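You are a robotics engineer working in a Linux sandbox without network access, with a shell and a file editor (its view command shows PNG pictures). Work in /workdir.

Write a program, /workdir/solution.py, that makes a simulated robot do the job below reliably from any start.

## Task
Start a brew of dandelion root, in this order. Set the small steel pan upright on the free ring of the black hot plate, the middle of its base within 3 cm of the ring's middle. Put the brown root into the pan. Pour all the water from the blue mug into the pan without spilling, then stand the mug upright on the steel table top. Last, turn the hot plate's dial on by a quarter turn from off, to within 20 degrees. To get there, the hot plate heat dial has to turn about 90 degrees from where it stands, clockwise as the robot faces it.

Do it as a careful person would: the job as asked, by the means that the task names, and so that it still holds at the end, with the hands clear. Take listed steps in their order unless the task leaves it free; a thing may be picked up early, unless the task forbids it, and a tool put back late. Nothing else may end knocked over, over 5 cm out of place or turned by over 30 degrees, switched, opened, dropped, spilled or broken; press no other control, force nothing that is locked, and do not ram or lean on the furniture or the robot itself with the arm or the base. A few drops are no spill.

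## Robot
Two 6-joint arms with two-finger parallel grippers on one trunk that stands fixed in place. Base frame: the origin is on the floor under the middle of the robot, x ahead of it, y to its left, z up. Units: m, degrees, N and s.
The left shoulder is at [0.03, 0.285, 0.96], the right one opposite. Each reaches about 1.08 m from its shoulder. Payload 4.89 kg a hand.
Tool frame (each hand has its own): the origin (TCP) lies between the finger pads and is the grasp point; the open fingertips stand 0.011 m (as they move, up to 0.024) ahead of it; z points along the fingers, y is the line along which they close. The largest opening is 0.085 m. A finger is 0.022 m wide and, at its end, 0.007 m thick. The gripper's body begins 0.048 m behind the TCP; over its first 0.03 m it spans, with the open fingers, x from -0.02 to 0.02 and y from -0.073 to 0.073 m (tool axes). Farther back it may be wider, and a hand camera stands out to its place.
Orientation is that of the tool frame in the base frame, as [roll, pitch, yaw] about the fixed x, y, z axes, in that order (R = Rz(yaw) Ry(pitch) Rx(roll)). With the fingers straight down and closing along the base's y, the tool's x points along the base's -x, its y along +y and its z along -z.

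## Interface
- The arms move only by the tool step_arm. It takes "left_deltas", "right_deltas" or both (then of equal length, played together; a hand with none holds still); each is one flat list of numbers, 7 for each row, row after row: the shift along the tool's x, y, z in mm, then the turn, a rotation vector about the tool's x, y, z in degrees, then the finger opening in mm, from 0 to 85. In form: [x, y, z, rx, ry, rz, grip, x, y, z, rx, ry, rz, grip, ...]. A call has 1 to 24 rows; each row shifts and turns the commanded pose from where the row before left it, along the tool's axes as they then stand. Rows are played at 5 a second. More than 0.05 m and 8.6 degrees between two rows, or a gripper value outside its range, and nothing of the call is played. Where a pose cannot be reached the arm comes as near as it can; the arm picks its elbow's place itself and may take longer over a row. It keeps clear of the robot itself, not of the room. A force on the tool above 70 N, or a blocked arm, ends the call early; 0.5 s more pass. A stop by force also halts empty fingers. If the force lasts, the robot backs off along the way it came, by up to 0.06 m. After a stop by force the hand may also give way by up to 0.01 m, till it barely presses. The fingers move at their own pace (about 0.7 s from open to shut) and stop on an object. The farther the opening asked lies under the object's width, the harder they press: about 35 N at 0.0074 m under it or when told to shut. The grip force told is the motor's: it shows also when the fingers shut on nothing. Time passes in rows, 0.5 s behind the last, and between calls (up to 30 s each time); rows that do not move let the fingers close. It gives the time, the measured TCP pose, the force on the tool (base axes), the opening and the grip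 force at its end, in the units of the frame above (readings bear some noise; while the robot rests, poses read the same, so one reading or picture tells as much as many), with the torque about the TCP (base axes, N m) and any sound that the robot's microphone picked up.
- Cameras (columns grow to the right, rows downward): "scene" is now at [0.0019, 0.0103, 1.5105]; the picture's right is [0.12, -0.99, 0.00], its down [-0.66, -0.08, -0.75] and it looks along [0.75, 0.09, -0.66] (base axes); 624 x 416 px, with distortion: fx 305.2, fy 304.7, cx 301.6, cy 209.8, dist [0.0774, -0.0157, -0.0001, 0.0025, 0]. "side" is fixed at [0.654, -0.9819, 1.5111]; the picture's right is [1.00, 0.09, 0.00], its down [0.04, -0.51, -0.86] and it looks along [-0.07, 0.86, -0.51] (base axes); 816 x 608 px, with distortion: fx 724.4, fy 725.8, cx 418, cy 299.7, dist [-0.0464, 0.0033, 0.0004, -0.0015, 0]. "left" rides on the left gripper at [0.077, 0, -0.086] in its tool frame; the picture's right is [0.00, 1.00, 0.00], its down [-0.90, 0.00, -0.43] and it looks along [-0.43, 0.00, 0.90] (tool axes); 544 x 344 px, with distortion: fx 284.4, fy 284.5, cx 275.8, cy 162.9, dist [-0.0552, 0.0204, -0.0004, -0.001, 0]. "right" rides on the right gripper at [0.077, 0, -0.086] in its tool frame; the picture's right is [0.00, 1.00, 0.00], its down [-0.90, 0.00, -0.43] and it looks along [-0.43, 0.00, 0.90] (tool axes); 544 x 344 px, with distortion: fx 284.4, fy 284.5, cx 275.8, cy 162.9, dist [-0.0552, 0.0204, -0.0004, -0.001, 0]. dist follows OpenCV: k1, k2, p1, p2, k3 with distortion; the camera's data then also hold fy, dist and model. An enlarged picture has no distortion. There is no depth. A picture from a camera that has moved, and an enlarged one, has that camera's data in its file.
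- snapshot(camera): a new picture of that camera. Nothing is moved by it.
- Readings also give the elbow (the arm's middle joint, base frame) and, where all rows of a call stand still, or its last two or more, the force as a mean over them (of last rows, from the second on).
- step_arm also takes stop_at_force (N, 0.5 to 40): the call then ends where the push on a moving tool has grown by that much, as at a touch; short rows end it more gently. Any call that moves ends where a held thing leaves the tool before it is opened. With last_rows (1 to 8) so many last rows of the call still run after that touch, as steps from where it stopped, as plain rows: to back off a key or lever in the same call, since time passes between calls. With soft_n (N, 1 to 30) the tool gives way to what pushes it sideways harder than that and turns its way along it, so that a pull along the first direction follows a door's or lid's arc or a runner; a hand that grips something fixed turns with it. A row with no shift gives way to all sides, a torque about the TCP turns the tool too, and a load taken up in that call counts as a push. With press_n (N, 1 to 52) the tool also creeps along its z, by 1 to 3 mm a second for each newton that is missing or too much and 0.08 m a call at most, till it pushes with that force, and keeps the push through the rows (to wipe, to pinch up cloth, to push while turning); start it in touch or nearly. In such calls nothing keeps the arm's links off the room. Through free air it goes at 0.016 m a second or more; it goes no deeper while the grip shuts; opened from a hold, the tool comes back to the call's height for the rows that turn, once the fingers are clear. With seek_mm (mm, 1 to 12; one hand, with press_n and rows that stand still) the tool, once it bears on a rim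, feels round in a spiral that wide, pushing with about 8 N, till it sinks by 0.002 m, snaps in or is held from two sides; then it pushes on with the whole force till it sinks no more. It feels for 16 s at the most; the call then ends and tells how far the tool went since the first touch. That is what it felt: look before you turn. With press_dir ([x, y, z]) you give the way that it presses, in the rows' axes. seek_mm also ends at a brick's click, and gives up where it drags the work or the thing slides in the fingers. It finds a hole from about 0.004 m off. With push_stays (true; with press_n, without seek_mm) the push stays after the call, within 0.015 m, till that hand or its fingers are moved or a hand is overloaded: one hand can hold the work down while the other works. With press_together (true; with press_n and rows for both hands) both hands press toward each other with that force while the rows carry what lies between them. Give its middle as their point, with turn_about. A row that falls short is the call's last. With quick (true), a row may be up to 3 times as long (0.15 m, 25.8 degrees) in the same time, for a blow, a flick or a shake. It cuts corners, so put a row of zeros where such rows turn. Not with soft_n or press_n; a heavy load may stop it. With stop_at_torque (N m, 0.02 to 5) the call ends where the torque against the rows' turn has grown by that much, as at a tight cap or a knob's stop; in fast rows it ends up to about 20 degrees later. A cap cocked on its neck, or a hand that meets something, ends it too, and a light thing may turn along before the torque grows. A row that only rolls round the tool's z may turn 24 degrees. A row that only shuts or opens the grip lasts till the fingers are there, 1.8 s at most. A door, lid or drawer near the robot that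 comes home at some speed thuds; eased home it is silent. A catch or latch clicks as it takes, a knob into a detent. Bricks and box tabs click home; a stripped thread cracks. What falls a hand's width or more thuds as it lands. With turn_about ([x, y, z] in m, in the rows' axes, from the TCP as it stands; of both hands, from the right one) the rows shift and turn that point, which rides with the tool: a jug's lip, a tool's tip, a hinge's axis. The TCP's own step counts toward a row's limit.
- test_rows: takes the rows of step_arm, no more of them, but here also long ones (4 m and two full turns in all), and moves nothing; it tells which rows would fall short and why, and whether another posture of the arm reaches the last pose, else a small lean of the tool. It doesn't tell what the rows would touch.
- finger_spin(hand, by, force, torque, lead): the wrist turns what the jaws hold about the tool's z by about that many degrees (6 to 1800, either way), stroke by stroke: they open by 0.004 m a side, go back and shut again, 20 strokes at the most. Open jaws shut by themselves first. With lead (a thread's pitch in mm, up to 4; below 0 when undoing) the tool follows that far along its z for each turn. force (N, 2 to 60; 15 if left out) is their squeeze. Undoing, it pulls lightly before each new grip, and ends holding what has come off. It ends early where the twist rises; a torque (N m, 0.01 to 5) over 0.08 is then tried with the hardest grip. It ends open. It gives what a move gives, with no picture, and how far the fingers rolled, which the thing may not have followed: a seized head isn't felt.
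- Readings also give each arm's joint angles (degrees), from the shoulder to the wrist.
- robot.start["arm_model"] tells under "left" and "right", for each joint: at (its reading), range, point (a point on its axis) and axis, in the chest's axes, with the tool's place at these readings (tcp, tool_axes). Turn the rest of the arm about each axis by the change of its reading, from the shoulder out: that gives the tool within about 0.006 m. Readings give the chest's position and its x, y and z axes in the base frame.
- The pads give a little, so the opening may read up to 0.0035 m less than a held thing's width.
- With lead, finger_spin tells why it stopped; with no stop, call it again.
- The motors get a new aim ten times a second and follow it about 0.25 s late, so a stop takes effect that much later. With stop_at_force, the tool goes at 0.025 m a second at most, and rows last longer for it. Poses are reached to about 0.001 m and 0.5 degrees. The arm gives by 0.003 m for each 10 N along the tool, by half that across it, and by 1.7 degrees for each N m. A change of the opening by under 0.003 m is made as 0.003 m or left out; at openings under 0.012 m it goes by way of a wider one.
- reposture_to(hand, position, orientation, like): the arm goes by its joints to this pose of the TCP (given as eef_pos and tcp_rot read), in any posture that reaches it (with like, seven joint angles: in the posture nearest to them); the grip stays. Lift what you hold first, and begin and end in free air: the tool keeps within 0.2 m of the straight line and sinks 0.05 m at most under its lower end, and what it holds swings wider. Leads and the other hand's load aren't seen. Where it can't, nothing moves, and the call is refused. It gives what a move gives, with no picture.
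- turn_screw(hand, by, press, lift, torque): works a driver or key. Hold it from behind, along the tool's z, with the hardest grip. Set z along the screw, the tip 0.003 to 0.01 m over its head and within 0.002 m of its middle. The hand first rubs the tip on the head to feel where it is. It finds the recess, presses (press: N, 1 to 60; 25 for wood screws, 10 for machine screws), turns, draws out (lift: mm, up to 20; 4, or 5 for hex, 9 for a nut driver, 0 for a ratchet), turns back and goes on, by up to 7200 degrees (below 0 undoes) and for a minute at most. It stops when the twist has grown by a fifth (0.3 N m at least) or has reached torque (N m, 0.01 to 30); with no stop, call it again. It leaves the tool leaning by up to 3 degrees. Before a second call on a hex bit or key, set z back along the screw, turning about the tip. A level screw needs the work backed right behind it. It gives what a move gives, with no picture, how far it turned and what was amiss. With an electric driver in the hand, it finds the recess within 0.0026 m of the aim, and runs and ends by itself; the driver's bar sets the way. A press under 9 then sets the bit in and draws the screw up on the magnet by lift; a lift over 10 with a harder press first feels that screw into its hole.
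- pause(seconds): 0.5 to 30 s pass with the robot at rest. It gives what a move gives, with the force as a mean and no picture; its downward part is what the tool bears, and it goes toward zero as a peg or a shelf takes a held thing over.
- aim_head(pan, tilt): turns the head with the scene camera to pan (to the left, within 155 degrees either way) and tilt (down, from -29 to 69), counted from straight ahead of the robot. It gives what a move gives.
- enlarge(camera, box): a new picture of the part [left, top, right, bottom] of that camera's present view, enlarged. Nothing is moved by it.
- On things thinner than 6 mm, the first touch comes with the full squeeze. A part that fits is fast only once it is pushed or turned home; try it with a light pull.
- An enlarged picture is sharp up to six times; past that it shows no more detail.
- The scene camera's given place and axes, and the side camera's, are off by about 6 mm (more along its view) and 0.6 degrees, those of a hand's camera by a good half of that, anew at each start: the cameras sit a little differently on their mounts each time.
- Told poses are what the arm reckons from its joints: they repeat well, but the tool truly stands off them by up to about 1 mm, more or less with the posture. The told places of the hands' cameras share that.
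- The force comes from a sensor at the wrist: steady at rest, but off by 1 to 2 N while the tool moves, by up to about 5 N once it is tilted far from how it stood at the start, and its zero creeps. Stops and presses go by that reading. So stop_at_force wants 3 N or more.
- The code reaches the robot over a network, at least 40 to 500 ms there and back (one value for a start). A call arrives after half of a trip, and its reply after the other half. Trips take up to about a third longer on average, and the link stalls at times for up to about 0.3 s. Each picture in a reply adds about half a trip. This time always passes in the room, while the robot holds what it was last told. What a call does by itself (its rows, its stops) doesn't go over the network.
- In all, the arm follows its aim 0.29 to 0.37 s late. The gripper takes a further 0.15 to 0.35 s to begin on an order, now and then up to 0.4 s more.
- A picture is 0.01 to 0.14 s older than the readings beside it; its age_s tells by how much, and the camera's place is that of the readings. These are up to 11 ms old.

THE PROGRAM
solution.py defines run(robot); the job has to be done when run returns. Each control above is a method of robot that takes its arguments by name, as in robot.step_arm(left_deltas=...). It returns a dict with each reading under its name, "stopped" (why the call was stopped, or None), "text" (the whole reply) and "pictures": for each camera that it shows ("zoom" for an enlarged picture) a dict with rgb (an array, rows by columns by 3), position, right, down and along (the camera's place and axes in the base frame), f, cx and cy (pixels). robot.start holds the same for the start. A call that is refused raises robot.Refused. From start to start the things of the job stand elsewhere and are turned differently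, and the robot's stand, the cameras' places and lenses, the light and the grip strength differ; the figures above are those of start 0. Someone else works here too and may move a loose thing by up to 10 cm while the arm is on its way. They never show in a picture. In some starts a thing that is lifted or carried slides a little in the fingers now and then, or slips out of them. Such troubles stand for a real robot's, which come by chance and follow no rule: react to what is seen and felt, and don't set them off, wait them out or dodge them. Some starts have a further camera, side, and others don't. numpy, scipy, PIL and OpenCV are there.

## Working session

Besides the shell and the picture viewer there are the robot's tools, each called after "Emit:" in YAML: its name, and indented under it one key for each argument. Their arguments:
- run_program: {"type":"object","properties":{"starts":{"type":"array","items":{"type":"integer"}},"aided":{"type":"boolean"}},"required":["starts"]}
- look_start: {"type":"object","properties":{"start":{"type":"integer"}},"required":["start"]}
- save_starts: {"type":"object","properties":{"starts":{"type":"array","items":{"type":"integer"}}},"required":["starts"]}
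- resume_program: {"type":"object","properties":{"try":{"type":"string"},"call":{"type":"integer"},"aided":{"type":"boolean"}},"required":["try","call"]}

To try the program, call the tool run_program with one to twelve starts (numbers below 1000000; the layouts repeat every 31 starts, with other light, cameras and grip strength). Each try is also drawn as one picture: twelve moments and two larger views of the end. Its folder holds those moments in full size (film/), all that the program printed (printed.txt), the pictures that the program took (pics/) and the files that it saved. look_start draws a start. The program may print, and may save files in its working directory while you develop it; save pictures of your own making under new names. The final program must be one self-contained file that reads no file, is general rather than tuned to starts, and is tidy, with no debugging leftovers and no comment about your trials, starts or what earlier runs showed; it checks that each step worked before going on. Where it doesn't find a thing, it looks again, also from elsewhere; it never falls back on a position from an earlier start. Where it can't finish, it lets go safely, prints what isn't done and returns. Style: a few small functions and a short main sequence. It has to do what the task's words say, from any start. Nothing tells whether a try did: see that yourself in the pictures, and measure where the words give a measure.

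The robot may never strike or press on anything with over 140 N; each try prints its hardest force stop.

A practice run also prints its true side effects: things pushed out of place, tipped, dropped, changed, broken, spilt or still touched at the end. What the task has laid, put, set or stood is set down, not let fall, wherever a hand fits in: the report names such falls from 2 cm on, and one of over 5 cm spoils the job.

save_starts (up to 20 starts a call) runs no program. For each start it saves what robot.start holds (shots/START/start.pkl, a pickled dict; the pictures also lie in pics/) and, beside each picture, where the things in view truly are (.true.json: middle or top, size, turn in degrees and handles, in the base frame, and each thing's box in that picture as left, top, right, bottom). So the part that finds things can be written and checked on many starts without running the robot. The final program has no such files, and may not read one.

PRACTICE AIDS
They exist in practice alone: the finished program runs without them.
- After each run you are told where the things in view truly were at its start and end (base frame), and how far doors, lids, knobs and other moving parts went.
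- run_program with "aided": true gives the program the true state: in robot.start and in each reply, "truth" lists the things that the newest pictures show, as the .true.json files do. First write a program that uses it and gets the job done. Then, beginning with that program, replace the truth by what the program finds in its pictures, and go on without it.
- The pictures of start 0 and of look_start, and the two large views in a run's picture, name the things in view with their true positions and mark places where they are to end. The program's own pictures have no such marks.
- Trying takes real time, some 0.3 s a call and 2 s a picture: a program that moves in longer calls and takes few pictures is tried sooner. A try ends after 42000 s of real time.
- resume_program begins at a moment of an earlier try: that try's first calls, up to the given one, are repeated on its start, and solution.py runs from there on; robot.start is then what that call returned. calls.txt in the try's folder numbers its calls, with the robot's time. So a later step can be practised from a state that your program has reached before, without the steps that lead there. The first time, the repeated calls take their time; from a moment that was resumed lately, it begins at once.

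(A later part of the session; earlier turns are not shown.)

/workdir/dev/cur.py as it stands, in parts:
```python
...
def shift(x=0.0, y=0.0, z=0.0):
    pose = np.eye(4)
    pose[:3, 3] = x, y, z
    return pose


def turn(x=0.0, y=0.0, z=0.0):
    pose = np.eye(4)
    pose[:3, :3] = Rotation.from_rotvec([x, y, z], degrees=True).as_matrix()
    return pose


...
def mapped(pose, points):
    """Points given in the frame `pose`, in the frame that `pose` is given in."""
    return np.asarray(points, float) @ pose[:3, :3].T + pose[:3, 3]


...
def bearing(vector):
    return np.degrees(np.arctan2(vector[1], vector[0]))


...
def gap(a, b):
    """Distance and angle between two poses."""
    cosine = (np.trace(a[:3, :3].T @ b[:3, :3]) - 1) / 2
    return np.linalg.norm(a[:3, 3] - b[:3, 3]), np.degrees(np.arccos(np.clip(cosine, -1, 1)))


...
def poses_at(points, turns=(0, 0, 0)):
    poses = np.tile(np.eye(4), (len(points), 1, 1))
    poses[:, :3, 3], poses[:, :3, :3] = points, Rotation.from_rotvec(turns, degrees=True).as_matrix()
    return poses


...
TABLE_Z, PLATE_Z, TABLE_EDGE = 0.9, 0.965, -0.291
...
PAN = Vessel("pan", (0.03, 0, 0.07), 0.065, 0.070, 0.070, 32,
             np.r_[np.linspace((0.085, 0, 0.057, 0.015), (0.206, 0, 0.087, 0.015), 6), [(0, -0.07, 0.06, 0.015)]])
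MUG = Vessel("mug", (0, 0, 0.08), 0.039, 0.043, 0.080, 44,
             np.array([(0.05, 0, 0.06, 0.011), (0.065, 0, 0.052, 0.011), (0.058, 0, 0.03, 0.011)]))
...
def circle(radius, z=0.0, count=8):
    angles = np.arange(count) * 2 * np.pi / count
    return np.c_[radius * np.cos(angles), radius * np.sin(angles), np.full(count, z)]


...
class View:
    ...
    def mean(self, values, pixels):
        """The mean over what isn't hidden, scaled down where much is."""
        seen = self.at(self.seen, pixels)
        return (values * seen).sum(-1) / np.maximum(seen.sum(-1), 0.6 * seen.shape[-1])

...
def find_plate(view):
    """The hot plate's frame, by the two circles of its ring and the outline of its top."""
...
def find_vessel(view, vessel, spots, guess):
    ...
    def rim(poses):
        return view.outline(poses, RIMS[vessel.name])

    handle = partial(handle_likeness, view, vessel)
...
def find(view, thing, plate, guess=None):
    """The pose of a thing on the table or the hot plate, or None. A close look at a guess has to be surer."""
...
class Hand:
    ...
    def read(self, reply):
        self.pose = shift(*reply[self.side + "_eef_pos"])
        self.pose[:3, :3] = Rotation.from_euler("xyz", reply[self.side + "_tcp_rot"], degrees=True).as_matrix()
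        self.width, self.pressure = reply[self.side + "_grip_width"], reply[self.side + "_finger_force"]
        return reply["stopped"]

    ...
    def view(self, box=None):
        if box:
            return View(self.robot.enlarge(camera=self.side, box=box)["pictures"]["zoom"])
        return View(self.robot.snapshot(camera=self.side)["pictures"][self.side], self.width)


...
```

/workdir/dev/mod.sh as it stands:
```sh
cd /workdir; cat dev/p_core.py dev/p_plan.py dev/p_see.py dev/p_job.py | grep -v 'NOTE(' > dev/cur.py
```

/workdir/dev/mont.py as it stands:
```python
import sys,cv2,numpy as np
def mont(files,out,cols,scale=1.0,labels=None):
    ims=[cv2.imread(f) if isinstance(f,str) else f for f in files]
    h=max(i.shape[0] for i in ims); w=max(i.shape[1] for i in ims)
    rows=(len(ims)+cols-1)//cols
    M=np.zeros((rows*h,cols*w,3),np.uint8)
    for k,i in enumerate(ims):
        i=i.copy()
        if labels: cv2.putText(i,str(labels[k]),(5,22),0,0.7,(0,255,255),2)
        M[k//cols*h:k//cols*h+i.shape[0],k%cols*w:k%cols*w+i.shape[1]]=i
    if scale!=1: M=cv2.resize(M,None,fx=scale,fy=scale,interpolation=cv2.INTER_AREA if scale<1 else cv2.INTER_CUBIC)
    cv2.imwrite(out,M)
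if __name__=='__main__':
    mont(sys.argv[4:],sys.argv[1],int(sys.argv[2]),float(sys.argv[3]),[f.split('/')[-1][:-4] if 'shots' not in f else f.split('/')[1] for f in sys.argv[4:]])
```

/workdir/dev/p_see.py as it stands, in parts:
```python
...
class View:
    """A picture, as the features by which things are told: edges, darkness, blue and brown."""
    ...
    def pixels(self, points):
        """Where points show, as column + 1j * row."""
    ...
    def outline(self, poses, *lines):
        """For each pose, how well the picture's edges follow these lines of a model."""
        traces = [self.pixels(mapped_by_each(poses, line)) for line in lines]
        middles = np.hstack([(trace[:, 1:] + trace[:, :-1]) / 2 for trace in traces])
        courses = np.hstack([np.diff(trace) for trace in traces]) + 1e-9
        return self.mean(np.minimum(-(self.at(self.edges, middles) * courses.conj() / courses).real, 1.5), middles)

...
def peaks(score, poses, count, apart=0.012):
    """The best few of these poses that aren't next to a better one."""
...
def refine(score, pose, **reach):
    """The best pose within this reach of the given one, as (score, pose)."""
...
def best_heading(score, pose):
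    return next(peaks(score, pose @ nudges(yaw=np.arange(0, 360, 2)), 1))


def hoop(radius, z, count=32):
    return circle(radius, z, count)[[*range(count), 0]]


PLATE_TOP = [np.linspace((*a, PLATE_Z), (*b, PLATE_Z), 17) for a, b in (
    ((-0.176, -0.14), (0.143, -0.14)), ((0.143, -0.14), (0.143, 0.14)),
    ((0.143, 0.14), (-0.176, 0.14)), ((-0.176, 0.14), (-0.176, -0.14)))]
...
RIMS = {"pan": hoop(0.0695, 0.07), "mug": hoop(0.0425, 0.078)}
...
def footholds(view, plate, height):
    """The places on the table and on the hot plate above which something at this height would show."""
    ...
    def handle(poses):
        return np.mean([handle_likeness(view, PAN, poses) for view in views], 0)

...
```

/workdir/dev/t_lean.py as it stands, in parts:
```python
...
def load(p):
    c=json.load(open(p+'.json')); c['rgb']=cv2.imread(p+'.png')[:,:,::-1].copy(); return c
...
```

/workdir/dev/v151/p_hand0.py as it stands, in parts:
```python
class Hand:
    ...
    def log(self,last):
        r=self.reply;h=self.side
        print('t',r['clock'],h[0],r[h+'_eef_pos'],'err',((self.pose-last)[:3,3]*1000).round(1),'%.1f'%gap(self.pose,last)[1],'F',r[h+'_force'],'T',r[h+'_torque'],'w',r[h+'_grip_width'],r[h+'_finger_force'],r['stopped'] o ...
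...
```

Emit:
run_program:
  starts: [3,8,9,12,29]
  aided: true

```text
start 3: the program ran to its end; ended at 476 s after 220 calls; force stops 0; side effects: root on the floor; pan was dropped, not set down; picture: runs/156_start3/film.png
truly, at the start (base frame, m): milk pan middle [0.844, 0.097, 0.949], turned 180.0 degrees; hot plate top [0.815, -0.15, 0.965], turned -90.0 degrees; dandelion root middle [0.569, 0.071, 0.908], turned -122.0 degrees; enamel mug middle [0.598, 0.336, 0.94], turned 87.0 degrees; cooking table top top [0.824, 0.2, 0.9], turned -90.0 degrees; hot plate heat dial middle [0.619, -0.23, 0.937], turned to 210.0 degrees (shut 210.0, open 0.0); mini oven temperature dial middle [0.683, 0.318, 1.092], turned to -0.0 degrees (shut 0.0, open 270.0)
truly, at the end (base frame, m): milk pan middle [0.823, 0.135, 0.949], turned 169.0 degrees; hot plate top [0.815, -0.15, 0.965], turned -90.0 degrees; dandelion root middle [-0.194, -0.261, 0.008], turned -34.0 degrees; pan top [0.896, 0.117, 0.905], turned 169.0 degrees; enamel mug middle [0.598, 0.336, 0.94], turned 87.0 degrees; cooking table top top [0.824, 0.2, 0.9], turned -90.0 degrees; hot plate heat dial middle [0.619, -0.23, 0.937], turned to 210.0 degrees (shut 210.0, open 0.0); mini oven temperature dial middle [0.683, 0.318, 1.092], turned to -0.0 degrees (shut 0.0, open 270.0); hot plate middle [0.795, -0.15, 0.932], turned -90.0 degrees; mini oven plug middle [1.138, 0.16, 1.12], turned -90.0 degrees; hot plate plug middle [1.138, -0.07, 1.12], turned -90.0 degrees; mini oven timer dial middle [0.683, 0.318, 0.994], turned to -0.0 degrees (shut 0.0, open 270.0); hot plate cord middle [1.081, -0.086, 0.952]; mini oven cord middle [1.098, 0.207, 0.949]
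truly, parts that move: hot plate heat dial turns from 210 (shut) to 0 (open) degrees: 210 at the start, 210 to 210 on the way, 210 at the end; mini oven temperature dial turns from 0 (shut) to 270 (open) degrees: -0 at the start, -0 to -0 on the way, -0 at the end; mini oven timer dial turns from 0 (shut) to 270 (open) degrees: -0 at the start, -0 to -0 on the way, -0 at the end; mini oven door turns from 0 (shut) to 88 (open) degrees: -0 at the start, -0 to -0 on the way, -0 at the end; kettle lid turns from 0 (shut) to 82 (open) degrees: -0 at the start, -0 to -0 on the way, -0 at the end
the pan lay on its side and had to be tipped back. I'll try again.

start 8: the program ran to its end; ended at 447 s after 210 calls; force stops 0; side effects: pan was dropped, not set down; picture: runs/156_start8/film.png
truly, at the start (base frame, m): milk pan middle [0.831, 0.14, 0.949], turned 180.0 degrees; hot plate top [0.815, -0.15, 0.965], turned -90.0 degrees; dandelion root middle [0.566, -0.052, 0.908], turned -95.0 degrees; enamel mug middle [0.58, 0.37, 0.94], turned -170.0 degrees; cooking table top top [0.824, 0.2, 0.9], turned -90.0 degrees; hot plate heat dial middle [0.619, -0.23, 0.937], turned to 210.0 degrees (shut 210.0, open 0.0); mini oven temperature dial middle [0.683, 0.318, 1.092], turned to -0.0 degrees (shut 0.0, open 270.0)
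truly, at the end (base frame, m): milk pan middle [0.791, 0.136, 0.949], turned 170.0 degrees; hot plate top [0.815, -0.15, 0.965], turned -90.0 degrees; dandelion root middle [0.566, -0.052, 0.908], turned -95.0 degrees; pan top [0.864, 0.12, 0.905], turned 170.0 degrees; enamel mug middle [0.58, 0.37, 0.94], turned -170.0 degrees; cooking table top top [0.824, 0.2, 0.9], turned -90.0 degrees; hot plate heat dial middle [0.619, -0.23, 0.937], turned to 210.0 degrees (shut 210.0, open 0.0); mini oven temperature dial middle [0.683, 0.318, 1.092], turned to -0.0 degrees (shut 0.0, open 270.0); hot plate middle [0.795, -0.15, 0.932], turned -90.0 degrees; mini oven plug middle [1.138, 0.16, 1.12], turned -90.0 degrees; mini oven timer dial middle [0.683, 0.318, 0.994], turned to -0.0 degrees (shut 0.0, open 270.0); hot plate plug middle [1.138, -0.07, 1.12], turned -90.0 degrees; hot plate cord middle [1.081, -0.086, 0.952]; mini oven cord middle [1.098, 0.207, 0.949]
truly, parts that move: hot plate heat dial turns from 210 (shut) to 0 (open) degrees: 210 at the start, 210 to 210 on the way, 210 at the end; mini oven temperature dial turns from 0 (shut) to 270 (open) degrees: -0 at the start, -0 to -0 on the way, -0 at the end; mini oven timer dial turns from 0 (shut) to 270 (open) degrees: -0 at the start, -0 to -0 on the way, -0 at the end; mini oven door turns from 0 (shut) to 88 (open) degrees: -0 at the start, -0 to -0 on the way, -0 at the end; kettle lid turns from 0 (shut) to 82 (open) degrees: -0 at the start, -0 to -0 on the way, -0 at the end
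the pan lay on its side and had to be tipped back. I'll try again.

start 9: the program crashed; ended at 104 s after 38 calls; force stops 0; side effects: none; picture: runs/156_start9/film.png
truly, at the start (base frame, m): milk pan middle [0.9, 0.061, 0.949], turned 180.0 degrees; hot plate top [0.865, -0.2, 0.965], turned -90.0 degrees; dandelion root middle [0.594, -0.137, 0.908], turned -90.0 degrees; enamel mug middle [0.65, 0.165, 0.94], turned 90.0 degrees; cooking table top top [0.874, 0.15, 0.9], turned -90.0 degrees; hot plate heat dial middle [0.669, -0.28, 0.937], turned to 210.0 degrees (shut 210.0, open 0.0); mini oven temperature dial middle [0.733, 0.268, 1.092], turned to -0.0 degrees (shut 0.0, open 270.0)
truly, at the end (base frame, m): milk pan middle [0.9, 0.061, 0.949], turned 180.0 degrees; hot plate top [0.865, -0.2, 0.965], turned -90.0 degrees; dandelion root middle [0.594, -0.137, 0.908], turned -90.0 degrees; pan top [0.975, 0.058, 0.905], turned 180.0 degrees; enamel mug middle [0.65, 0.165, 0.94], turned 90.0 degrees; cooking table top top [0.874, 0.15, 0.9], turned -90.0 degrees; hot plate heat dial middle [0.669, -0.28, 0.937], turned to 210.0 degrees (shut 210.0, open 0.0); hot plate middle [0.845, -0.2, 0.932], turned -90.0 degrees; hot plate plug middle [1.188, -0.12, 1.12], turned -90.0 degrees; hot plate cord middle [1.131, -0.136, 0.952]; mini oven plug middle [1.188, 0.11, 1.12], turned -90.0 degrees; mini oven temperature dial middle [0.733, 0.268, 1.092], turned to -0.0 degrees (shut 0.0, open 270.0); mini oven timer dial middle [0.733, 0.268, 0.994], turned to -0.0 degrees (shut 0.0, open 270.0); mini oven cord middle [1.148, 0.157, 0.949]
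truly, parts that move: hot plate heat dial turns from 210 (shut) to 0 (open) degrees: 210 at the start, 210 to 210 on the way, 210 at the end; mini oven temperature dial turns from 0 (shut) to 270 (open) degrees: -0 at the start, -0 to -0 on the way, -0 at the end; mini oven timer dial turns from 0 (shut) to 270 (open) degrees: -0 at the start, -0 to -0 on the way, -0 at the end; mini oven door turns from 0 (shut) to 88 (open) degrees: -0 at the start, -0 to -0 on the way, -0 at the end
Traceback (most recent call last):
  File "solution.py", line 1403, in run
    _run(spy)
    ~~~~^^^^^
  File "solution.py", line 1324, in run
    bench=Bench(robot); bench.locate_plate(); next(bench.guesses(MUG)); home=bench.locate(PAN)
                                                                             ~~~~~~~~~~~~^^^^^
  File "solution.py", line 1358, in _loc
    P=_locate(self,thing); t=next((t for t in self.robot.truth if t['name']=={'pan':'milk pan','mug':'enamel mug','root':'dandelion root'}[thing.name]),None)
  File "solution.py", line 986, in locate
    raise Trouble(f"I can't find the {thing.name}")
<run_path>.Trouble: I can't find the pan

start 12: the program ran to its end; ended at 633 s after 246 calls; force stops 0; side effects: pan was dropped, not set down; picture: runs/156_start12/film.png
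truly, at the start (base frame, m): milk pan middle [0.806, 0.16, 0.949], turned 180.0 degrees; hot plate top [0.815, -0.15, 0.965], turned -90.0 degrees; dandelion root middle [0.586, -0.144, 0.908], turned 85.0 degrees; enamel mug middle [0.583, 0.103, 0.94], turned 0.0 degrees; cooking table top top [0.824, 0.2, 0.9], turned -90.0 degrees; hot plate heat dial middle [0.619, -0.23, 0.937], turned to 210.0 degrees (shut 210.0, open 0.0); mini oven temperature dial middle [0.683, 0.318, 1.092], turned to -0.0 degrees (shut 0.0, open 270.0); hot plate middle [0.795, -0.15, 0.932], turned -90.0 degrees
truly, at the end (base frame, m): milk pan middle [0.857, 0.132, 0.949], turned 164.0 degrees; hot plate top [0.815, -0.15, 0.965], turned -90.0 degrees; dandelion root middle [0.586, -0.144, 0.908], turned 85.0 degrees; pan top [0.928, 0.108, 0.905], turned 164.0 degrees; enamel mug middle [0.583, 0.103, 0.94], turned 0.0 degrees; cooking table top top [0.824, 0.2, 0.9], turned -90.0 degrees; hot plate heat dial middle [0.619, -0.23, 0.937], turned to 210.0 degrees (shut 210.0, open 0.0); mini oven temperature dial middle [0.683, 0.318, 1.092], turned to -0.0 degrees (shut 0.0, open 270.0); mini oven timer dial middle [0.683, 0.318, 0.994], turned to -0.0 degrees (shut 0.0, open 270.0); hot plate middle [0.795, -0.15, 0.932], turned -90.0 degrees; mini oven plug middle [1.138, 0.16, 1.12], turned -90.0 degrees; mini oven cord middle [1.098, 0.207, 0.949]; hot plate cord middle [1.081, -0.086, 0.952]; hot plate plug middle [1.138, -0.07, 1.12], turned -90.0 degrees; mini oven door middle [0.697, 0.539, 1.043], turned to -0.0 degrees (shut 0.0, open 88.0)
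truly, parts that move: hot plate heat dial turns from 210 (shut) to 0 (open) degrees: 210 at the start, 210 to 210 on the way, 210 at the end; mini oven temperature dial turns from 0 (shut) to 270 (open) degrees: -0 at the start, -0 to -0 on the way, -0 at the end; mini oven timer dial turns from 0 (shut) to 270 (open) degrees: -0 at the start, -0 to -0 on the way, -0 at the end; kettle lid turns from 0 (shut) to 82 (open) degrees: -0 at the start, -0 to -0 on the way, -0 at the end; mini oven door turns from 0 (shut) to 88 (open) degrees: -0 at the start, -0 to -0 on the way, -0 at the end
I can't find the pan. I'll try again.

start 29: the program ran to its end; ended at 513 s after 232 calls; force stops 0; side effects: pan was dropped, not set down; picture: runs/156_start29/film.png
truly, at the start (base frame, m): milk pan middle [0.701, -0.582, 0.949], turned 135.0 degrees; hot plate top [0.471, -0.753, 0.965], turned -135.0 degrees; dandelion root middle [0.474, -0.512, 0.908], turned 136.0 degrees; enamel mug middle [0.723, -0.232, 0.94], turned 94.0 degrees; cooking table top top [0.724, -0.512, 0.9], turned -135.0 degrees; hot plate heat dial middle [0.275, -0.67, 0.937], turned to 210.0 degrees (shut 210.0, open 0.0); mini oven temperature dial middle [0.708, -0.328, 1.092], turned to -0.0 degrees (shut 0.0, open 270.0); mini oven timer dial middle [0.708, -0.328, 0.994], turned to -0.0 degrees (shut 0.0, open 270.0)
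truly, at the end (base frame, m): milk pan middle [0.687, -0.579, 0.949], turned 131.0 degrees; hot plate top [0.47, -0.753, 0.965], turned -135.0 degrees; dandelion root middle [0.457, -0.52, 0.908], turned 123.0 degrees; pan top [0.733, -0.638, 0.905], turned 131.0 degrees; enamel mug middle [0.723, -0.232, 0.94], turned 94.0 degrees; cooking table top top [0.724, -0.512, 0.9], turned -135.0 degrees; hot plate heat dial middle [0.275, -0.671, 0.937], turned to 210.0 degrees (shut 210.0, open 0.0); mini oven plug middle [0.918, -0.762, 1.12], turned -135.0 degrees; mini oven temperature dial middle [0.708, -0.328, 1.092], turned to -0.0 degrees (shut 0.0, open 270.0); hot plate plug middle [0.756, -0.925, 1.12], turned -135.0 degrees; mini oven cord middle [0.923, -0.701, 0.949]; mini oven timer dial middle [0.708, -0.328, 0.994], turned to -0.0 degrees (shut 0.0, open 270.0); hot plate cord middle [0.704, -0.896, 0.952]; hot plate middle [0.456, -0.739, 0.932], turned -135.0 degrees
truly, parts that move: hot plate heat dial turns from 210 (shut) to 0 (open) degrees: 210 at the start, 210 to 210 on the way, 210 at the end; mini oven temperature dial turns from 0 (shut) to 270 (open) degrees: -0 at the start, -0 to -0 on the way, -0 at the end; mini oven timer dial turns from 0 (shut) to 270 (open) degrees: -0 at the start, -0 to -0 on the way, -0 at the end; mini oven door turns from 0 (shut) to 88 (open) degrees: -0 at the start, -0 to -0 on the way, -0 at the end
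the pan lay on its side and had to be tipped back. I'll try again.
```

```bash
cd /workdir; cp dev/final_151.py solution.py; for s in 3 8 9 12 29; do echo == $s; grep -E "STATE|RECOV|FAIL|again|STOP|fit.*tipped|tip_back" runs/156_start$s/debug.txt | cut -c1-110; done
```

```text
== 3
STATE landed (array([-0.165,  0.245,  0.94 ]), 160, 38)
  . fit 0.96 @ find_tipped_pan<locate_fallen_pan<set_pan
RECOVERED
STATE landed (array([-0.108,  0.241,  0.941]), 151, 42)
  . fit 0.89 @ find_tipped_pan<locate_fallen_pan<set_pan
RECOVERED
STATE landed (array([-0.081,  0.228,  0.944]), -174, 83)
  . fit 0.66 @ find_tipped_pan<locate_fallen_pan<set_pan
the pan lay on its side and had to be tipped back. I'll try again.
  . fit 0.75 @ find_tipped_pan<locate_fallen_pan<set_pan
RECOVERED
STATE landed (array([-0.117,  0.276,  0.938]), 123, 32)
  . fit 0.96 @ find_tipped_pan<locate_fallen_pan<set_pan
RECOVERED
== 8
STATE landed (array([-0.04 ,  0.343,  0.949]), 178, 0)
RECOVERED
STATE landed (array([-0.137,  0.257,  0.939]), 139, 36)
  . fit 0.97 @ find_tipped_pan<locate_fallen_pan<set_pan
RECOVERED
STATE landed (array([-0.078,  0.258,  0.944]), 172, 83)
  . fit 0.58 @ find_tipped_pan<locate_fallen_pan<set_pan
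the pan lay on its side and had to be tipped back. I'll try again.
  . fit 0.73 @ find_tipped_pan<locate_fallen_pan<set_pan
RECOVERED
STATE landed (array([-0.148,  0.215,  0.942]), -176, 48)
  . fit 0.84 @ find_tipped_pan<locate_fallen_pan<set_pan
RECOVERED
== 9
== 12
STATE landed (array([-0.07 ,  0.247,  0.941]), 156, 41)
  . fit 0.79 @ find_tipped_pan<locate_fallen_pan<set_pan
RECOVERED
STATE landed (array([-0.09 ,  0.256,  0.94 ]), 147, 38)
  . fit 0.81 @ find_tipped_pan<locate_fallen_pan<set_pan
RECOVERED
STATE landed (array([-0.053,  0.126,  1.014]), -161, 0)
  . fit 0.34 @ find_tipped_pan<locate_fallen_pan<set_pan
I can't find the pan. I'll try again.
  . fit 0.34 @ find_tipped_pan<locate_fallen_pan<set_pan
RECOVERED
STATE landed (array([-0.037,  0.25 ,  0.949]), 166, 0)
  . fit 0.69 @ find_tipped_pan<locate_fallen_pan<set_pan
RECOVERED
== 29
STATE landed (array([-0.091,  0.227,  0.949]), 176, 0)
  . fit 0.87 @ find_tipped_pan<locate_fallen_pan<set_pan
RECOVERED
STATE landed (array([-0.124,  0.222,  0.949]), 180, 0)
  . fit 0.84 @ find_tipped_pan<locate_fallen_pan<set_pan
RECOVERED
STATE landed (array([-0.199,  0.225,  0.949]), 181, 0)
  . fit 0.76 @ find_tipped_pan<locate_fallen_pan<set_pan
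RECOVERED
STATE landed (array([-0.167,  0.241,  0.943]), 209, 83)
  . fit 0.77 @ find_tipped_pan<locate_fallen_pan<set_pan
the pan lay on its side and had to be tipped back. I'll try again.
  . fit 0.88 @ find_tipped_pan<locate_fallen_pan<set_pan
RECOVERED
```

```bash
cd /workdir; cut -c1-150 runs/156_start9/debug.txt; python - <<'E'
import pickle,cv2,numpy as np
L=[p for p in pickle.load(open('runs/156_start9/log.pkl','rb')) if p['cam']!='zoom']
ims=[]
for p in L:
    im=cv2.imdecode(np.frombuffer(p['rgb'],'u1'),1)[:,:,::-1].copy(); cv2.putText(im,str(p['call']),(4,28),0,1,(0,0,255),2); ims.append(cv2.resize(im,(340,215),interpolation=cv2.INTER_AREA))
while len(ims)%4: ims.append(0*ims[0])
cv2.imwrite('dev/m9.png',np.vstack([np.hstack(ims[i:i+4]) for i in range(0,len(ims),4)]))
E
```

```text
  . fit 1.18 @ find_plate<locate_plate
  . fit 1.21 @ find_plate<locate_plate
  . pan 0.84 1.37 0.0154 @ guesses
  . mug 1.0 0.8 0.29 @ guesses
  . pan 0.97 0.13 0.08 @ locate<_loc
  . pan 0.77 0.15 0.09 @ locate<_loc
  . pan 0.77 0.49 0.0376 @ guesses<locate<_loc
  . fit 1.18 @ fit_root<guesses<locate
  . pan 0.97 1.39 0.0305 @ guesses<locate<_loc
  . pan 1.02 0.14 0.08 @ locate<_loc
  . pan 0.79 0.17 0.08 @ locate<_loc
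  . pan 1.01 1.11 0.0156 @ guesses<locate<_loc
  . pan 1.0 0.18 0.08 @ locate<_loc
  . pan 0.8 0.18 0.08 @ locate<_loc
calls 38 clock 103.0
```

View /workdir/dev/m9.png

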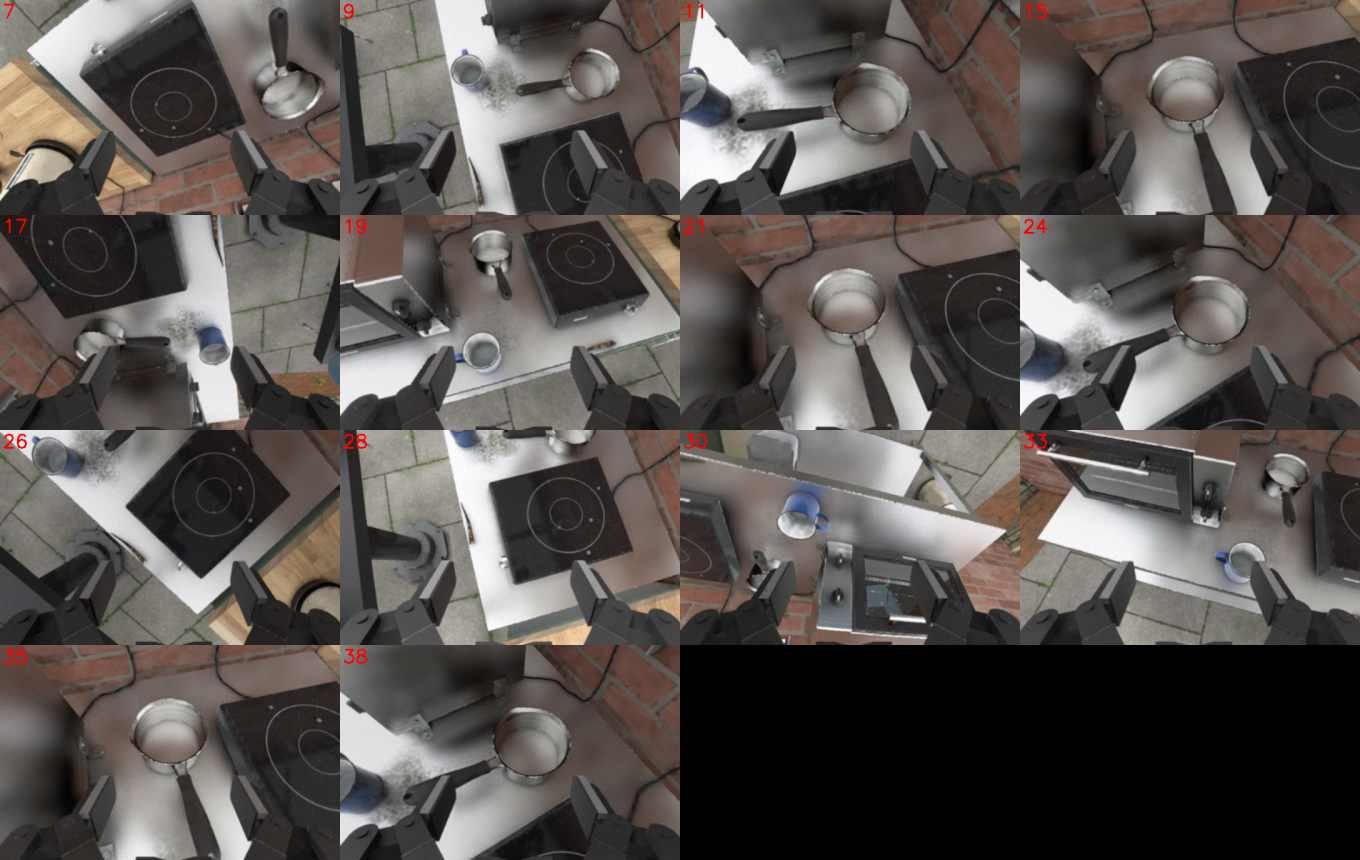

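```bash
cd /workdir; cat > dev/e_nine.py <<'E'
import sys,pickle,cv2,numpy as np
sys.path.insert(0,'/workdir/dev'); from cur import *
plate=shift(0.865,-0.2); true=shift(0.975,0.058,0.9)@turn(z=180)
ims=[]
for p in pickle.load(open('/workdir/runs/156_start9/log.pkl','rb')):
    if p['call'] not in (11,15,21,24,35,38): continue
    p=dict(p,rgb=cv2.imdecode(np.frombuffer(p['rgb'],'u1'),1)); v=View(p,p['width'])
    rim=lambda P:v.outline(P,RIMS['pan']); handle=partial(handle_likeness,v,PAN)
    s,P=refine(rim,true,x=0.008,y=0.008); print(p['call'],'true %.2f'%s,(P-true)[:3,3].round(4),'handle %.2f'%handle(best_heading(handle,P)[None])[0],'z-free %.2f'%refine(rim,true,x=0.008,y=0.008,z=0.015)[0],(refine(rim,true,x=0.008,y=0.008,z=0.015)[1]-true)[:3,3].round(4))
    im=p['rgb'][:,:,::-1].copy()
    for q in v.pixels(mapped(P,RIMS['pan'])): cv2.circle(im,(int(q.real+.5),int(q.imag+.5)),1,(0,255,0),-1)
    ims.append(cv2.resize(im[60:260,170:400],None,fx=1.9,fy=1.9,interpolation=cv2.INTER_CUBIC))
    fits=sorted([refine(rim,q,x=0.005,y=0.005) for q in peaks(rim,poses_at(footholds(v,plate,0.07)),8)],key=first,reverse=True)
    print('    ',[(round(float(s),2),q[:3,3].round(3).tolist(),round(float(handle(best_heading(handle,q)[None])[0]),2)) for s,q in fits[:3]])
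cv2.imwrite('/workdir/dev/m9.png',np.vstack([np.hstack(ims[:3]),np.hstack(ims[3:])]))
E
python dev/e_nine.py
```

```text
11 true 0.62 [0.0033 0.0014 0.    ] handle 1.15 z-free 1.05 [ 0.0035  0.0072 -0.0138]
     [(0.61, [0.978, 0.06, 0.9], 1.13), (0.55, [0.972, 0.061, 0.9], 1.15), (0.54, [0.857, -0.026, 0.9], 0.16)]
15 true 0.65 [-0.004  -0.0013  0.    ] handle 1.40 z-free 1.06 [ 0.006  -0.0028 -0.0106]
     [(0.97, [0.86, -0.118, 0.965], 0.13), (0.77, [0.862, -0.123, 0.965], 0.15), (0.65, [0.971, 0.057, 0.9], 1.4)]
21 true 0.62 [-0.0035 -0.0017  0.    ] handle 1.34 z-free 1.16 [ 0.0068 -0.003  -0.0128]
     [(1.02, [0.859, -0.115, 0.965], 0.14), (0.79, [0.861, -0.121, 0.965], 0.17), (0.64, [0.977, 0.058, 0.9], 1.32)]
24 true 0.58 [-0.0035  0.      0.    ] handle 1.09 z-free 1.06 [ 0.0047  0.0068 -0.0135]
     [(0.58, [0.972, 0.058, 0.9], 1.1), (0.53, [1.13, 0.201, 0.9], 0.28), (0.53, [0.962, 0.048, 0.9], 1.14)]
35 true 0.59 [ 0.0002 -0.0035  0.    ] handle 0.87 z-free 1.12 [ 0.0073 -0.002  -0.0128]
     [(1.0, [0.859, -0.114, 0.965], 0.18), (0.8, [0.862, -0.12, 0.965], 0.18), (0.57, [0.971, 0.057, 0.9], 1.37)]
38 true 0.69 [-0.005   0.0033  0.    ] handle 1.15 z-free 1.09 [ 0.005   0.0063 -0.0141]
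     [(0.67, [0.972, 0.062, 0.9], 1.06), (0.51, [0.977, 0.049, 0.9], 1.08), (0.51, [0.851, -0.025, 0.9], 0.36)]
```

View /workdir/dev/m9.png

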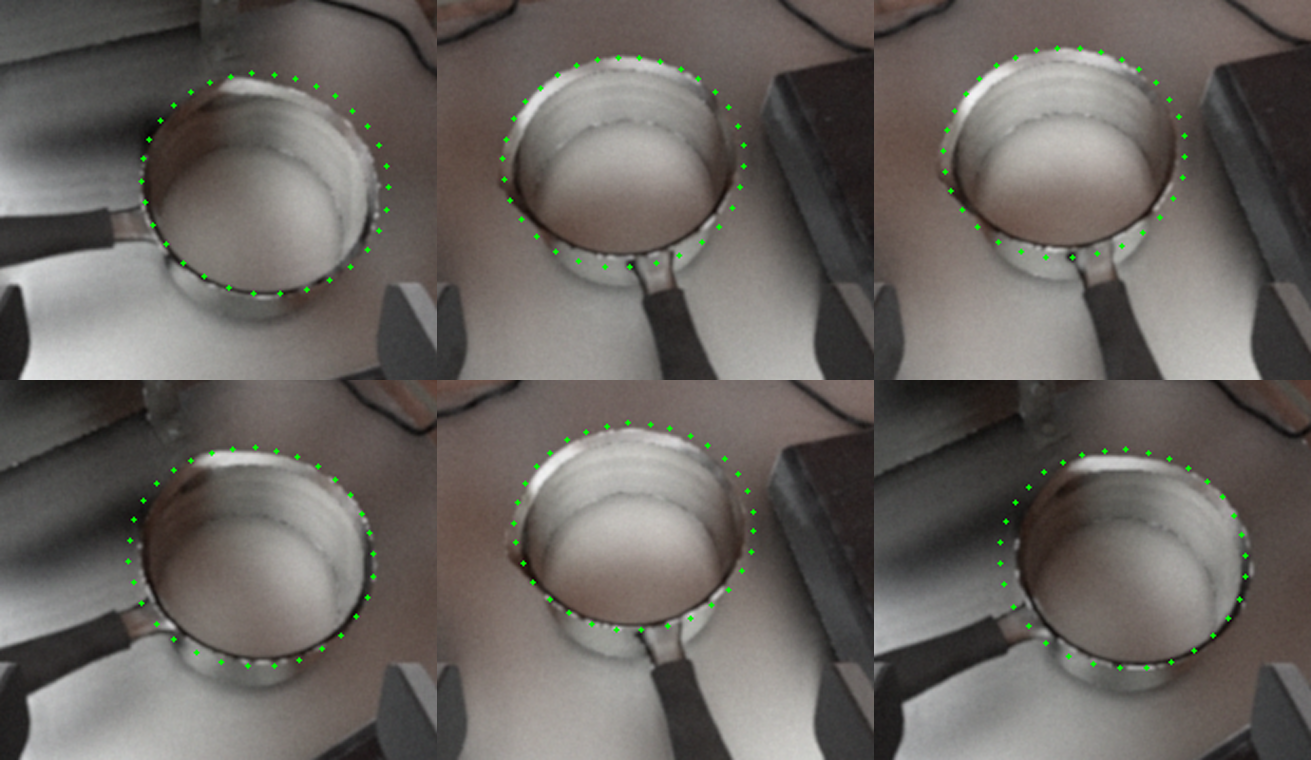

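```bash
cd /workdir; cat > dev/e_nine2.py <<'E'
import sys,pickle,cv2,numpy as np
sys.path.insert(0,'/workdir/dev'); from cur import *
plate=shift(0.865,-0.2)
for p in pickle.load(open('/workdir/runs/156_start9/log.pkl','rb')):
    if p['cam']=='zoom': continue
    if p['call']==11: print([t for t in p['truth'] if 'pan' in t['name']])
    p=dict(p,rgb=cv2.imdecode(np.frombuffer(p['rgb'],'u1'),1)); v=View(p,p['width'])
    out=[]
    for name,true,lines in (('plate',plate,[hoop(0.104,PLATE_Z),hoop(0.044,PLATE_Z,16),*PLATE_TOP]),('pan',shift(0.975,0.058,0.9),[RIMS['pan']]),('mug',shift(0.65,0.149,0.9),[RIMS['mug']])):
        s,P=refine(lambda P:v.outline(P,*lines),true,x=0.012,y=0.012,z=0.018)
        if s>0.7: out.append('%s %.2f along %.1f mm (dist %.2f)'%(name,s,1000*(P-true)[:3,3]@v.axes[2],np.linalg.norm(true[:3,3]+(0,0,0.965 if name=='plate' else 0.07)-v.eye)))
    print(p['call'],out)
E
python dev/e_nine2.py; ls -d runs/*_start9 ; cat dev/logs.py | head -40; ls runs/*/log.pkl | wc -l
```

```text
7 ['plate 1.30 along 10.8 mm (dist 0.43)', 'pan 1.02 along 6.2 mm (dist 0.49)']
9 ['plate 1.09 along 3.9 mm (dist 0.50)', 'pan 1.02 along 21.7 mm (dist 0.52)', 'mug 1.05 along 24.5 mm (dist 0.48)']
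[{'name': 'milk pan', 'centre': [0.9, 0.061, 0.949], 'size': [0.288, 0.145, 0.098], 'yaw': 180.0, 'tilt': 0, 'foot_top_z': [0.9, 0.998], 'handles': [[0.815, 0.058, 0.976]]}, {'name': 'pan', 'top': [0.975, 0.058, 0.905], 'size': [0.093, 0.093], 'yaw': 180.0}]
11 ['pan 1.05 along 17.3 mm (dist 0.31)', 'mug 1.05 along 12.9 mm (dist 0.43)']
15 ['plate 1.07 along 12.2 mm (dist 0.40)', 'pan 1.07 along 17.6 mm (dist 0.32)']
17 ['plate 1.35 along 10.5 mm (dist 0.41)', 'pan 0.83 along 23.7 mm (dist 0.55)', 'mug 1.16 along -9.4 mm (dist 0.53)']
19 ['plate 1.24 along 9.6 mm (dist 0.61)', 'pan 1.02 along 14.5 mm (dist 0.60)', 'mug 1.29 along 6.6 mm (dist 0.42)']
21 ['plate 1.01 along 13.5 mm (dist 0.40)', 'pan 1.16 along 18.4 mm (dist 0.31)']
24 ['pan 1.06 along 15.3 mm (dist 0.31)', 'mug 0.74 along 0.6 mm (dist 0.41)']
26 ['plate 1.38 along 9.8 mm (dist 0.46)', 'mug 1.03 along 1.1 mm (dist 0.54)']
28 ['plate 1.34 along 5.5 mm (dist 0.49)']
30 ['mug 1.25 along 7.0 mm (dist 0.42)']
33 ['pan 1.03 along 5.5 mm (dist 0.64)', 'mug 1.32 along -3.9 mm (dist 0.44)']
35 ['plate 1.02 along 15.2 mm (dist 0.41)', 'pan 1.12 along 14.3 mm (dist 0.32)']
38 ['pan 1.09 along 16.0 mm (dist 0.31)', 'mug 0.75 along 7.6 mm (dist 0.40)']
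runs/010_start9
runs/156_start9
import sys,pickle,glob; sys.path.insert(0,'/workdir/dev')
import numpy as np,cv2
from scipy.spatial.transform import Rotation
from mont import mont
def log(run):
    L=pickle.load(open(glob.glob(f'/workdir/runs/{run}/log.pkl')[0],'rb'))
    for p in L:
        p['rgb']=cv2.imdecode(np.frombuffer(p['rgb'],'u1'),1); p['run']=run
        C=np.eye(4); C[:3]=np.c_[-np.array(p['down']),p['right'],p['along'],p['position']]
        K=np.eye(4); K[:3,3]=0.077,0,-0.086; K[:3,:3]=Rotation.from_euler('y',-25.4,degrees=True).as_matrix(); p['T']=C@np.linalg.inv(K)
    return L
def bgr(p): return np.ascontiguousarray(p['rgb'][:,:,::-1])
176
```

```bash
cd /workdir; cat > dev/e_along.py <<'E'
import sys,glob,json,os,pickle,cv2,numpy as np
sys.path.insert(0,'/workdir/dev'); from cur import *
import cur
out={}
seen=set()
for d in sorted(glob.glob('/workdir/runs/1[0-5]*_start*'),reverse=True):
    s=int(d.split('start')[1])
    if s in seen or not os.path.exists(d+'/log.pkl') and not d.split('/')[-1][:3] in ('135','136','146','151'): continue
    if os.path.exists(d+'/log.pkl'):
        L=[dict(p,rgb=cv2.imdecode(np.frombuffer(p['rgb'],'u1'),1)) for p in pickle.load(open(d+'/log.pkl','rb'))[:8] if p['cam']!='zoom']
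    else:
        F=[f for f in sorted(glob.glob(d+'/pics/*.png')) if '000_' not in f and 'zoom' not in f][:7]
        L=[dict(json.load(open(f[:-3]+'json')),rgb=cv2.imread(f)[:,:,::-1].copy(),width=0.085) for f in F]
    plate=None; R=[]
    for p in L:
        v=View(p,p['width'] or 0.085)
        if plate is None:
            plate=find_plate(v)
            if plate is None: continue
        sc,P=refine(lambda P:v.outline(P,hoop(0.104,PLATE_Z),hoop(0.044,PLATE_Z,16),*PLATE_TOP),plate,x=0.014,y=0.014,z=0.018)
        c=mapped(P,(0,0,PLATE_Z))
        if sc>1.0 and v.axes[2][2]<-0.6: R.append(round(float(1000*P[2,3]/v.axes[2][2]),1))
    if R: seen.add(s); out[s]=R; print(s,R,flush=True)
    if len(out)>=70: break
pickle.dump(out,open('/workdir/dev/along.pkl','wb'))
m=np.array([np.mean(r) for r in out.values()]); print('between',m.mean(),m.std(),np.sort(m).round(1)); print('within',np.sqrt(np.mean([np.var(r,ddof=1) for r in out.values() if len(r)>1])))
E
timeout 560 python dev/e_along.py | tail -32
```

```text
228 [-7.9, -9.1, -9.1, -8.4, -9.6]
227 [-12.0, -9.6, -11.4, -11.8]
217 [-0.0, -7.4, -2.7, -4.2, -3.8]
216 [-1.8, -3.1, -2.3, -3.7]
214 [-3.2, -0.4]
212 [-0.0, 0.4, -2.7, -2.7, -3.0]
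211 [5.0, 13.8]
210 [-0.8, -5.0, 1.4, -4.9]
209 [12.4, 12.4, 6.1, 1.9, 2.6]
208 [1.9, -1.9, -1.9, -2.2]
207 [-5.8, -8.7, -2.4, -6.9]
206 [-3.7, -0.3, -11.4, -12.2]
205 [-0.4, 1.2, -0.0, -0.0, -0.4]
204 [-0.0, -0.5, -1.2, -1.5]
203 [0.9, -6.1, 1.9, -1.6, -1.6]
202 [3.7, 14.7, -3.0, -1.9, -3.1]
163 [-12.4, -17.4, -9.9, -9.5, -9.1]
162 [-3.3, -3.3, -6.1]
161 [-9.5, -7.5, -5.0, -7.3, -7.7]
160 [-5.0, 1.9, -5.7, -6.1, -7.6]
159 [-3.3, -2.3, -6.5, -6.1, -7.2]
158 [-4.9, -5.5, -6.9]
157 [-5.8, 2.5, -1.5, -1.6]
156 [-0.0, -9.5, -4.2]
155 [-0.0, -11.8, -6.0, -5.7, -7.2]
between -1.689690476190476 4.763591476333939 [-11.7 -11.2  -9.2  -8.8  -8.   -7.4  -6.9  -6.9  -6.2  -6.1  -6.1  -6.1
  -5.9  -5.9  -5.8  -5.4  -5.1  -4.9  -4.6  -4.6  -4.6  -4.5  -4.4  -4.3
  -4.2  -3.9  -3.6  -3.1  -3.   -3.   -2.8  -2.7  -2.3  -1.9  -1.8  -1.8
  -1.8  -1.6  -1.6  -1.5  -1.3  -1.1  -1.   -1.   -0.8  -0.2   0.    0.1
   0.1   0.1   0.2   0.8   0.9   1.4   1.7   1.8   1.8   2.1   2.9   3.1
   3.1   3.1   3.4   3.7   4.9   7.1   7.2   9.4  10.8  12.8]
within 3.954581384969623
```

```bash
cd /workdir; cat > dev/e_size.py <<'E'
import sys,glob,pickle,cv2,numpy as np,importlib
sys.path.insert(0,'/workdir/dev')
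M=importlib.import_module(sys.argv[1]); globals().update({k:getattr(M,k) for k in dir(M) if not k.startswith('__')})
def items():
    seen={}
    for d in sorted(glob.glob('/workdir/runs/*_start*/log.pkl'),reverse=True):
        s=d.split('start')[1]
        if s in seen: continue
        L=pickle.load(open(d,'rb')); plate=None; n=0
        for p in L:
            for t in p.get('truth',[]):
                if t['name']=='hot plate heat dial' and 'axis' in t:
                    ax=-np.array(t['axis'][:2]); plate=shift(*t['centre'][:2])@turn(z=bearing(ax))@shift(0.196,0.08)
            if plate is not None and p['cam']!='zoom' and 'views<' in p['where'] and ('locate<' in p['where'] or 'guesses' in p['where']) and 'truth' in p and n<12:
                n+=1; seen[s]=1; yield d.split('/')[-2],dict(p,rgb=cv2.imdecode(np.frombuffer(p['rgb'],'u1'),1)),plate
R=[]
for run,p,plate in items():
    v=View(p,p['width'] or 0.085)
    for thing,name,off in ((PAN,'milk pan',(-0.075,0.003)),(MUG,'enamel mug',(-0.016,0))):
        t=next((t for t in p['truth'] if t['name']==name),None); true=None; kind='absent'
        if t:
            if t.get('tilt',0)>3: continue
            true=shift(*t['centre'][:2],TABLE_Z if t['centre'][2]<0.98 else PLATE_Z)@turn(z=t['yaw'])@shift(*off)
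            c=mapped(true,(0,0,thing.height)); q=v.pixels(c[None])[0]
            kind='close' if abs(q-(276+163j))<40 and np.linalg.norm(c-v.eye)<0.35 else 'wide'
        P=find(v,thing,plate,true if kind=='close' else None)
        R.append((run,p['call'],thing.name,kind,None if P is None else (9,0) if true is None else gap(P,true)))
pickle.dump(R,open('/workdir/dev/size_%s.pkl'%sys.argv[1],'wb'))
for name in ('pan','mug'):
    for kind in ('close','wide','absent'):
        r=[x[4] for x in R if x[2]==name and x[3]==kind]; f=np.array([x for x in r if x is not None]).reshape(-1,2); good=f[f[:,0]<0.02]
        print(name,kind,len(r),'found',len(good),'false',len(f)-len(good),'err mm rms %.1f p95 %.1f'%(1000*np.sqrt(np.mean(good[:,0]**2)),1000*np.percentile(good[:,0],95)) if len(good) else '','yaw>15:',int((good[:,1]>15).sum()))
E
sh dev/mod.sh; cp dev/cur.py dev/va.py; python - <<'E'
s=open('/workdir/dev/cur.py').read()
a="        return view.outline(poses, RIMS[vessel.name])\n"; assert s.count(a)==1
open('/workdir/dev/vb.py','w').write(s.replace(a,"        return np.max([view.outline(poses, RIMS[vessel.name] * (size, size, 1)) for size in (0.96, 1, 1.035)], 0)\n"))
E
export OMP_NUM_THREADS=1 OPENBLAS_NUM_THREADS=1; (python dev/e_size.py va > dev/size_va.txt 2>&1 &  python dev/e_size.py vb > dev/size_vb.txt 2>&1; wait); cat dev/size_va.txt; echo; cat dev/size_vb.txt
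```

```text
Still running in the background as job /tmp/bash_jobs.1000/794d99f442f3 (pid 11668).
```

```bash
cd /workdir; cat dev/size_va.txt; echo; cat dev/size_vb.txt; python - <<'E'
import pickle
A,B=(pickle.load(open(f'dev/size_{v}.pkl','rb')) for v in ('va','vb'))
st=lambda r:'-' if r is None else 'ok' if r[0]<0.02 else 'FALSE %.2f'%r[0]
for a,b in zip(A,B):
    if st(a[4])!=st(b[4]) and (a[3]=='close' or 'F' in st(a[4])+st(b[4])) or a[3]=='close' and st(b[4])!='ok': print(a[:4],st(a[4]),st(b[4]))
E
```

```text
pan close 591 found 577 false 0 err mm rms 4.5 p95 7.8 yaw>15: 0
pan wide 676 found 206 false 1 err mm rms 6.2 p95 10.7 yaw>15: 0
pan absent 0 found 0 false 0  yaw>15: 0
mug close 270 found 240 false 0 err mm rms 4.3 p95 7.3 yaw>15: 0
mug wide 1006 found 321 false 3 err mm rms 5.6 p95 10.0 yaw>15: 50
mug absent 0 found 0 false 0  yaw>15: 0

pan close 591 found 589 false 0 err mm rms 4.3 p95 7.5 yaw>15: 0
pan wide 676 found 210 false 5 err mm rms 6.3 p95 11.1 yaw>15: 0
pan absent 0 found 0 false 0  yaw>15: 0
mug close 270 found 240 false 0 err mm rms 4.3 p95 7.1 yaw>15: 0
mug wide 1006 found 333 false 3 err mm rms 5.6 p95 10.2 yaw>15: 52
mug absent 0 found 0 false 0  yaw>15: 0
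('156_start9', 11, 'pan', 'close') - ok
('156_start9', 15, 'pan', 'close') - ok
('156_start9', 21, 'pan', 'close') - ok
('156_start9', 24, 'pan', 'close') - ok
('156_start9', 35, 'pan', 'close') - ok
('156_start8', 11, 'mug', 'wide') - FALSE 0.59
('156_start8', 50, 'pan', 'close') - -
('140_start215', 39, 'mug', 'close') - -
('134_start159', 86, 'mug', 'close') - -
('134_start157', 11, 'pan', 'close') - ok
('129_start115', 78, 'mug', 'close') - -
('121_start153', 33, 'mug', 'close') - -
('121_start145', 13, 'pan', 'close') - ok
('121_start133', 83, 'mug', 'close') - -
('121_start130', 98, 'mug', 'close') - -
('121_start129', 11, 'pan', 'close') - ok
('121_start122', 33, 'mug', 'close') - -
('121_start122', 35, 'mug', 'close') - -
('121_start122', 39, 'mug', 'close') - -
('121_start119', 9, 'pan', 'wide') - FALSE 0.02
('121_start119', 11, 'pan', 'wide') - FALSE 0.02
('094_start90', 11, 'pan', 'close') - ok
('094_start111', 51, 'mug', 'close') - -
('079_start99', 80, 'mug', 'close') - -
('079_start97', 105, 'mug', 'close') - -
('079_start96', 59, 'mug', 'close') - -
('079_start95', 11, 'pan', 'close') - ok
('079_start91', 60, 'mug', 'close') - -
('068_start88', 90, 'mug', 'close') - -
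('068_start88', 92, 'mug', 'close') - -
('068_start87', 30, 'pan', 'wide') - FALSE 0.10
('068_start85', 80, 'mug', 'close') - -
('068_start85', 82, 'mug', 'close') - -
('068_start85', 86, 'mug', 'close') - -
('068_start83', 11, 'pan', 'close') - ok
('062_start73', 79, 'mug', 'close') - -
('062_start68', 9, 'mug', 'wide') FALSE 0.05 ok
('062_start68', 88, 'mug', 'close') - -
('062_start68', 90, 'mug', 'close') - -
('062_start67', 86, 'mug', 'close') - -
('062_start66', 81, 'mug', 'close') - -
('039_start64', 11, 'pan', 'close') - -
('036_start53', 11, 'pan', 'close') - ok
('036_start53', 85, 'mug', 'close') - -
('036_start52', 66, 'mug', 'close') - -
('036_start52', 95, 'mug', 'close') - -
('026_start34', 58, 'mug', 'close') - -
('026_start32', 33, 'pan', 'wide') - FALSE 0.10
('010_start20', 51, 'mug', 'close') - -
('010_start20', 82, 'mug', 'close') - -
```

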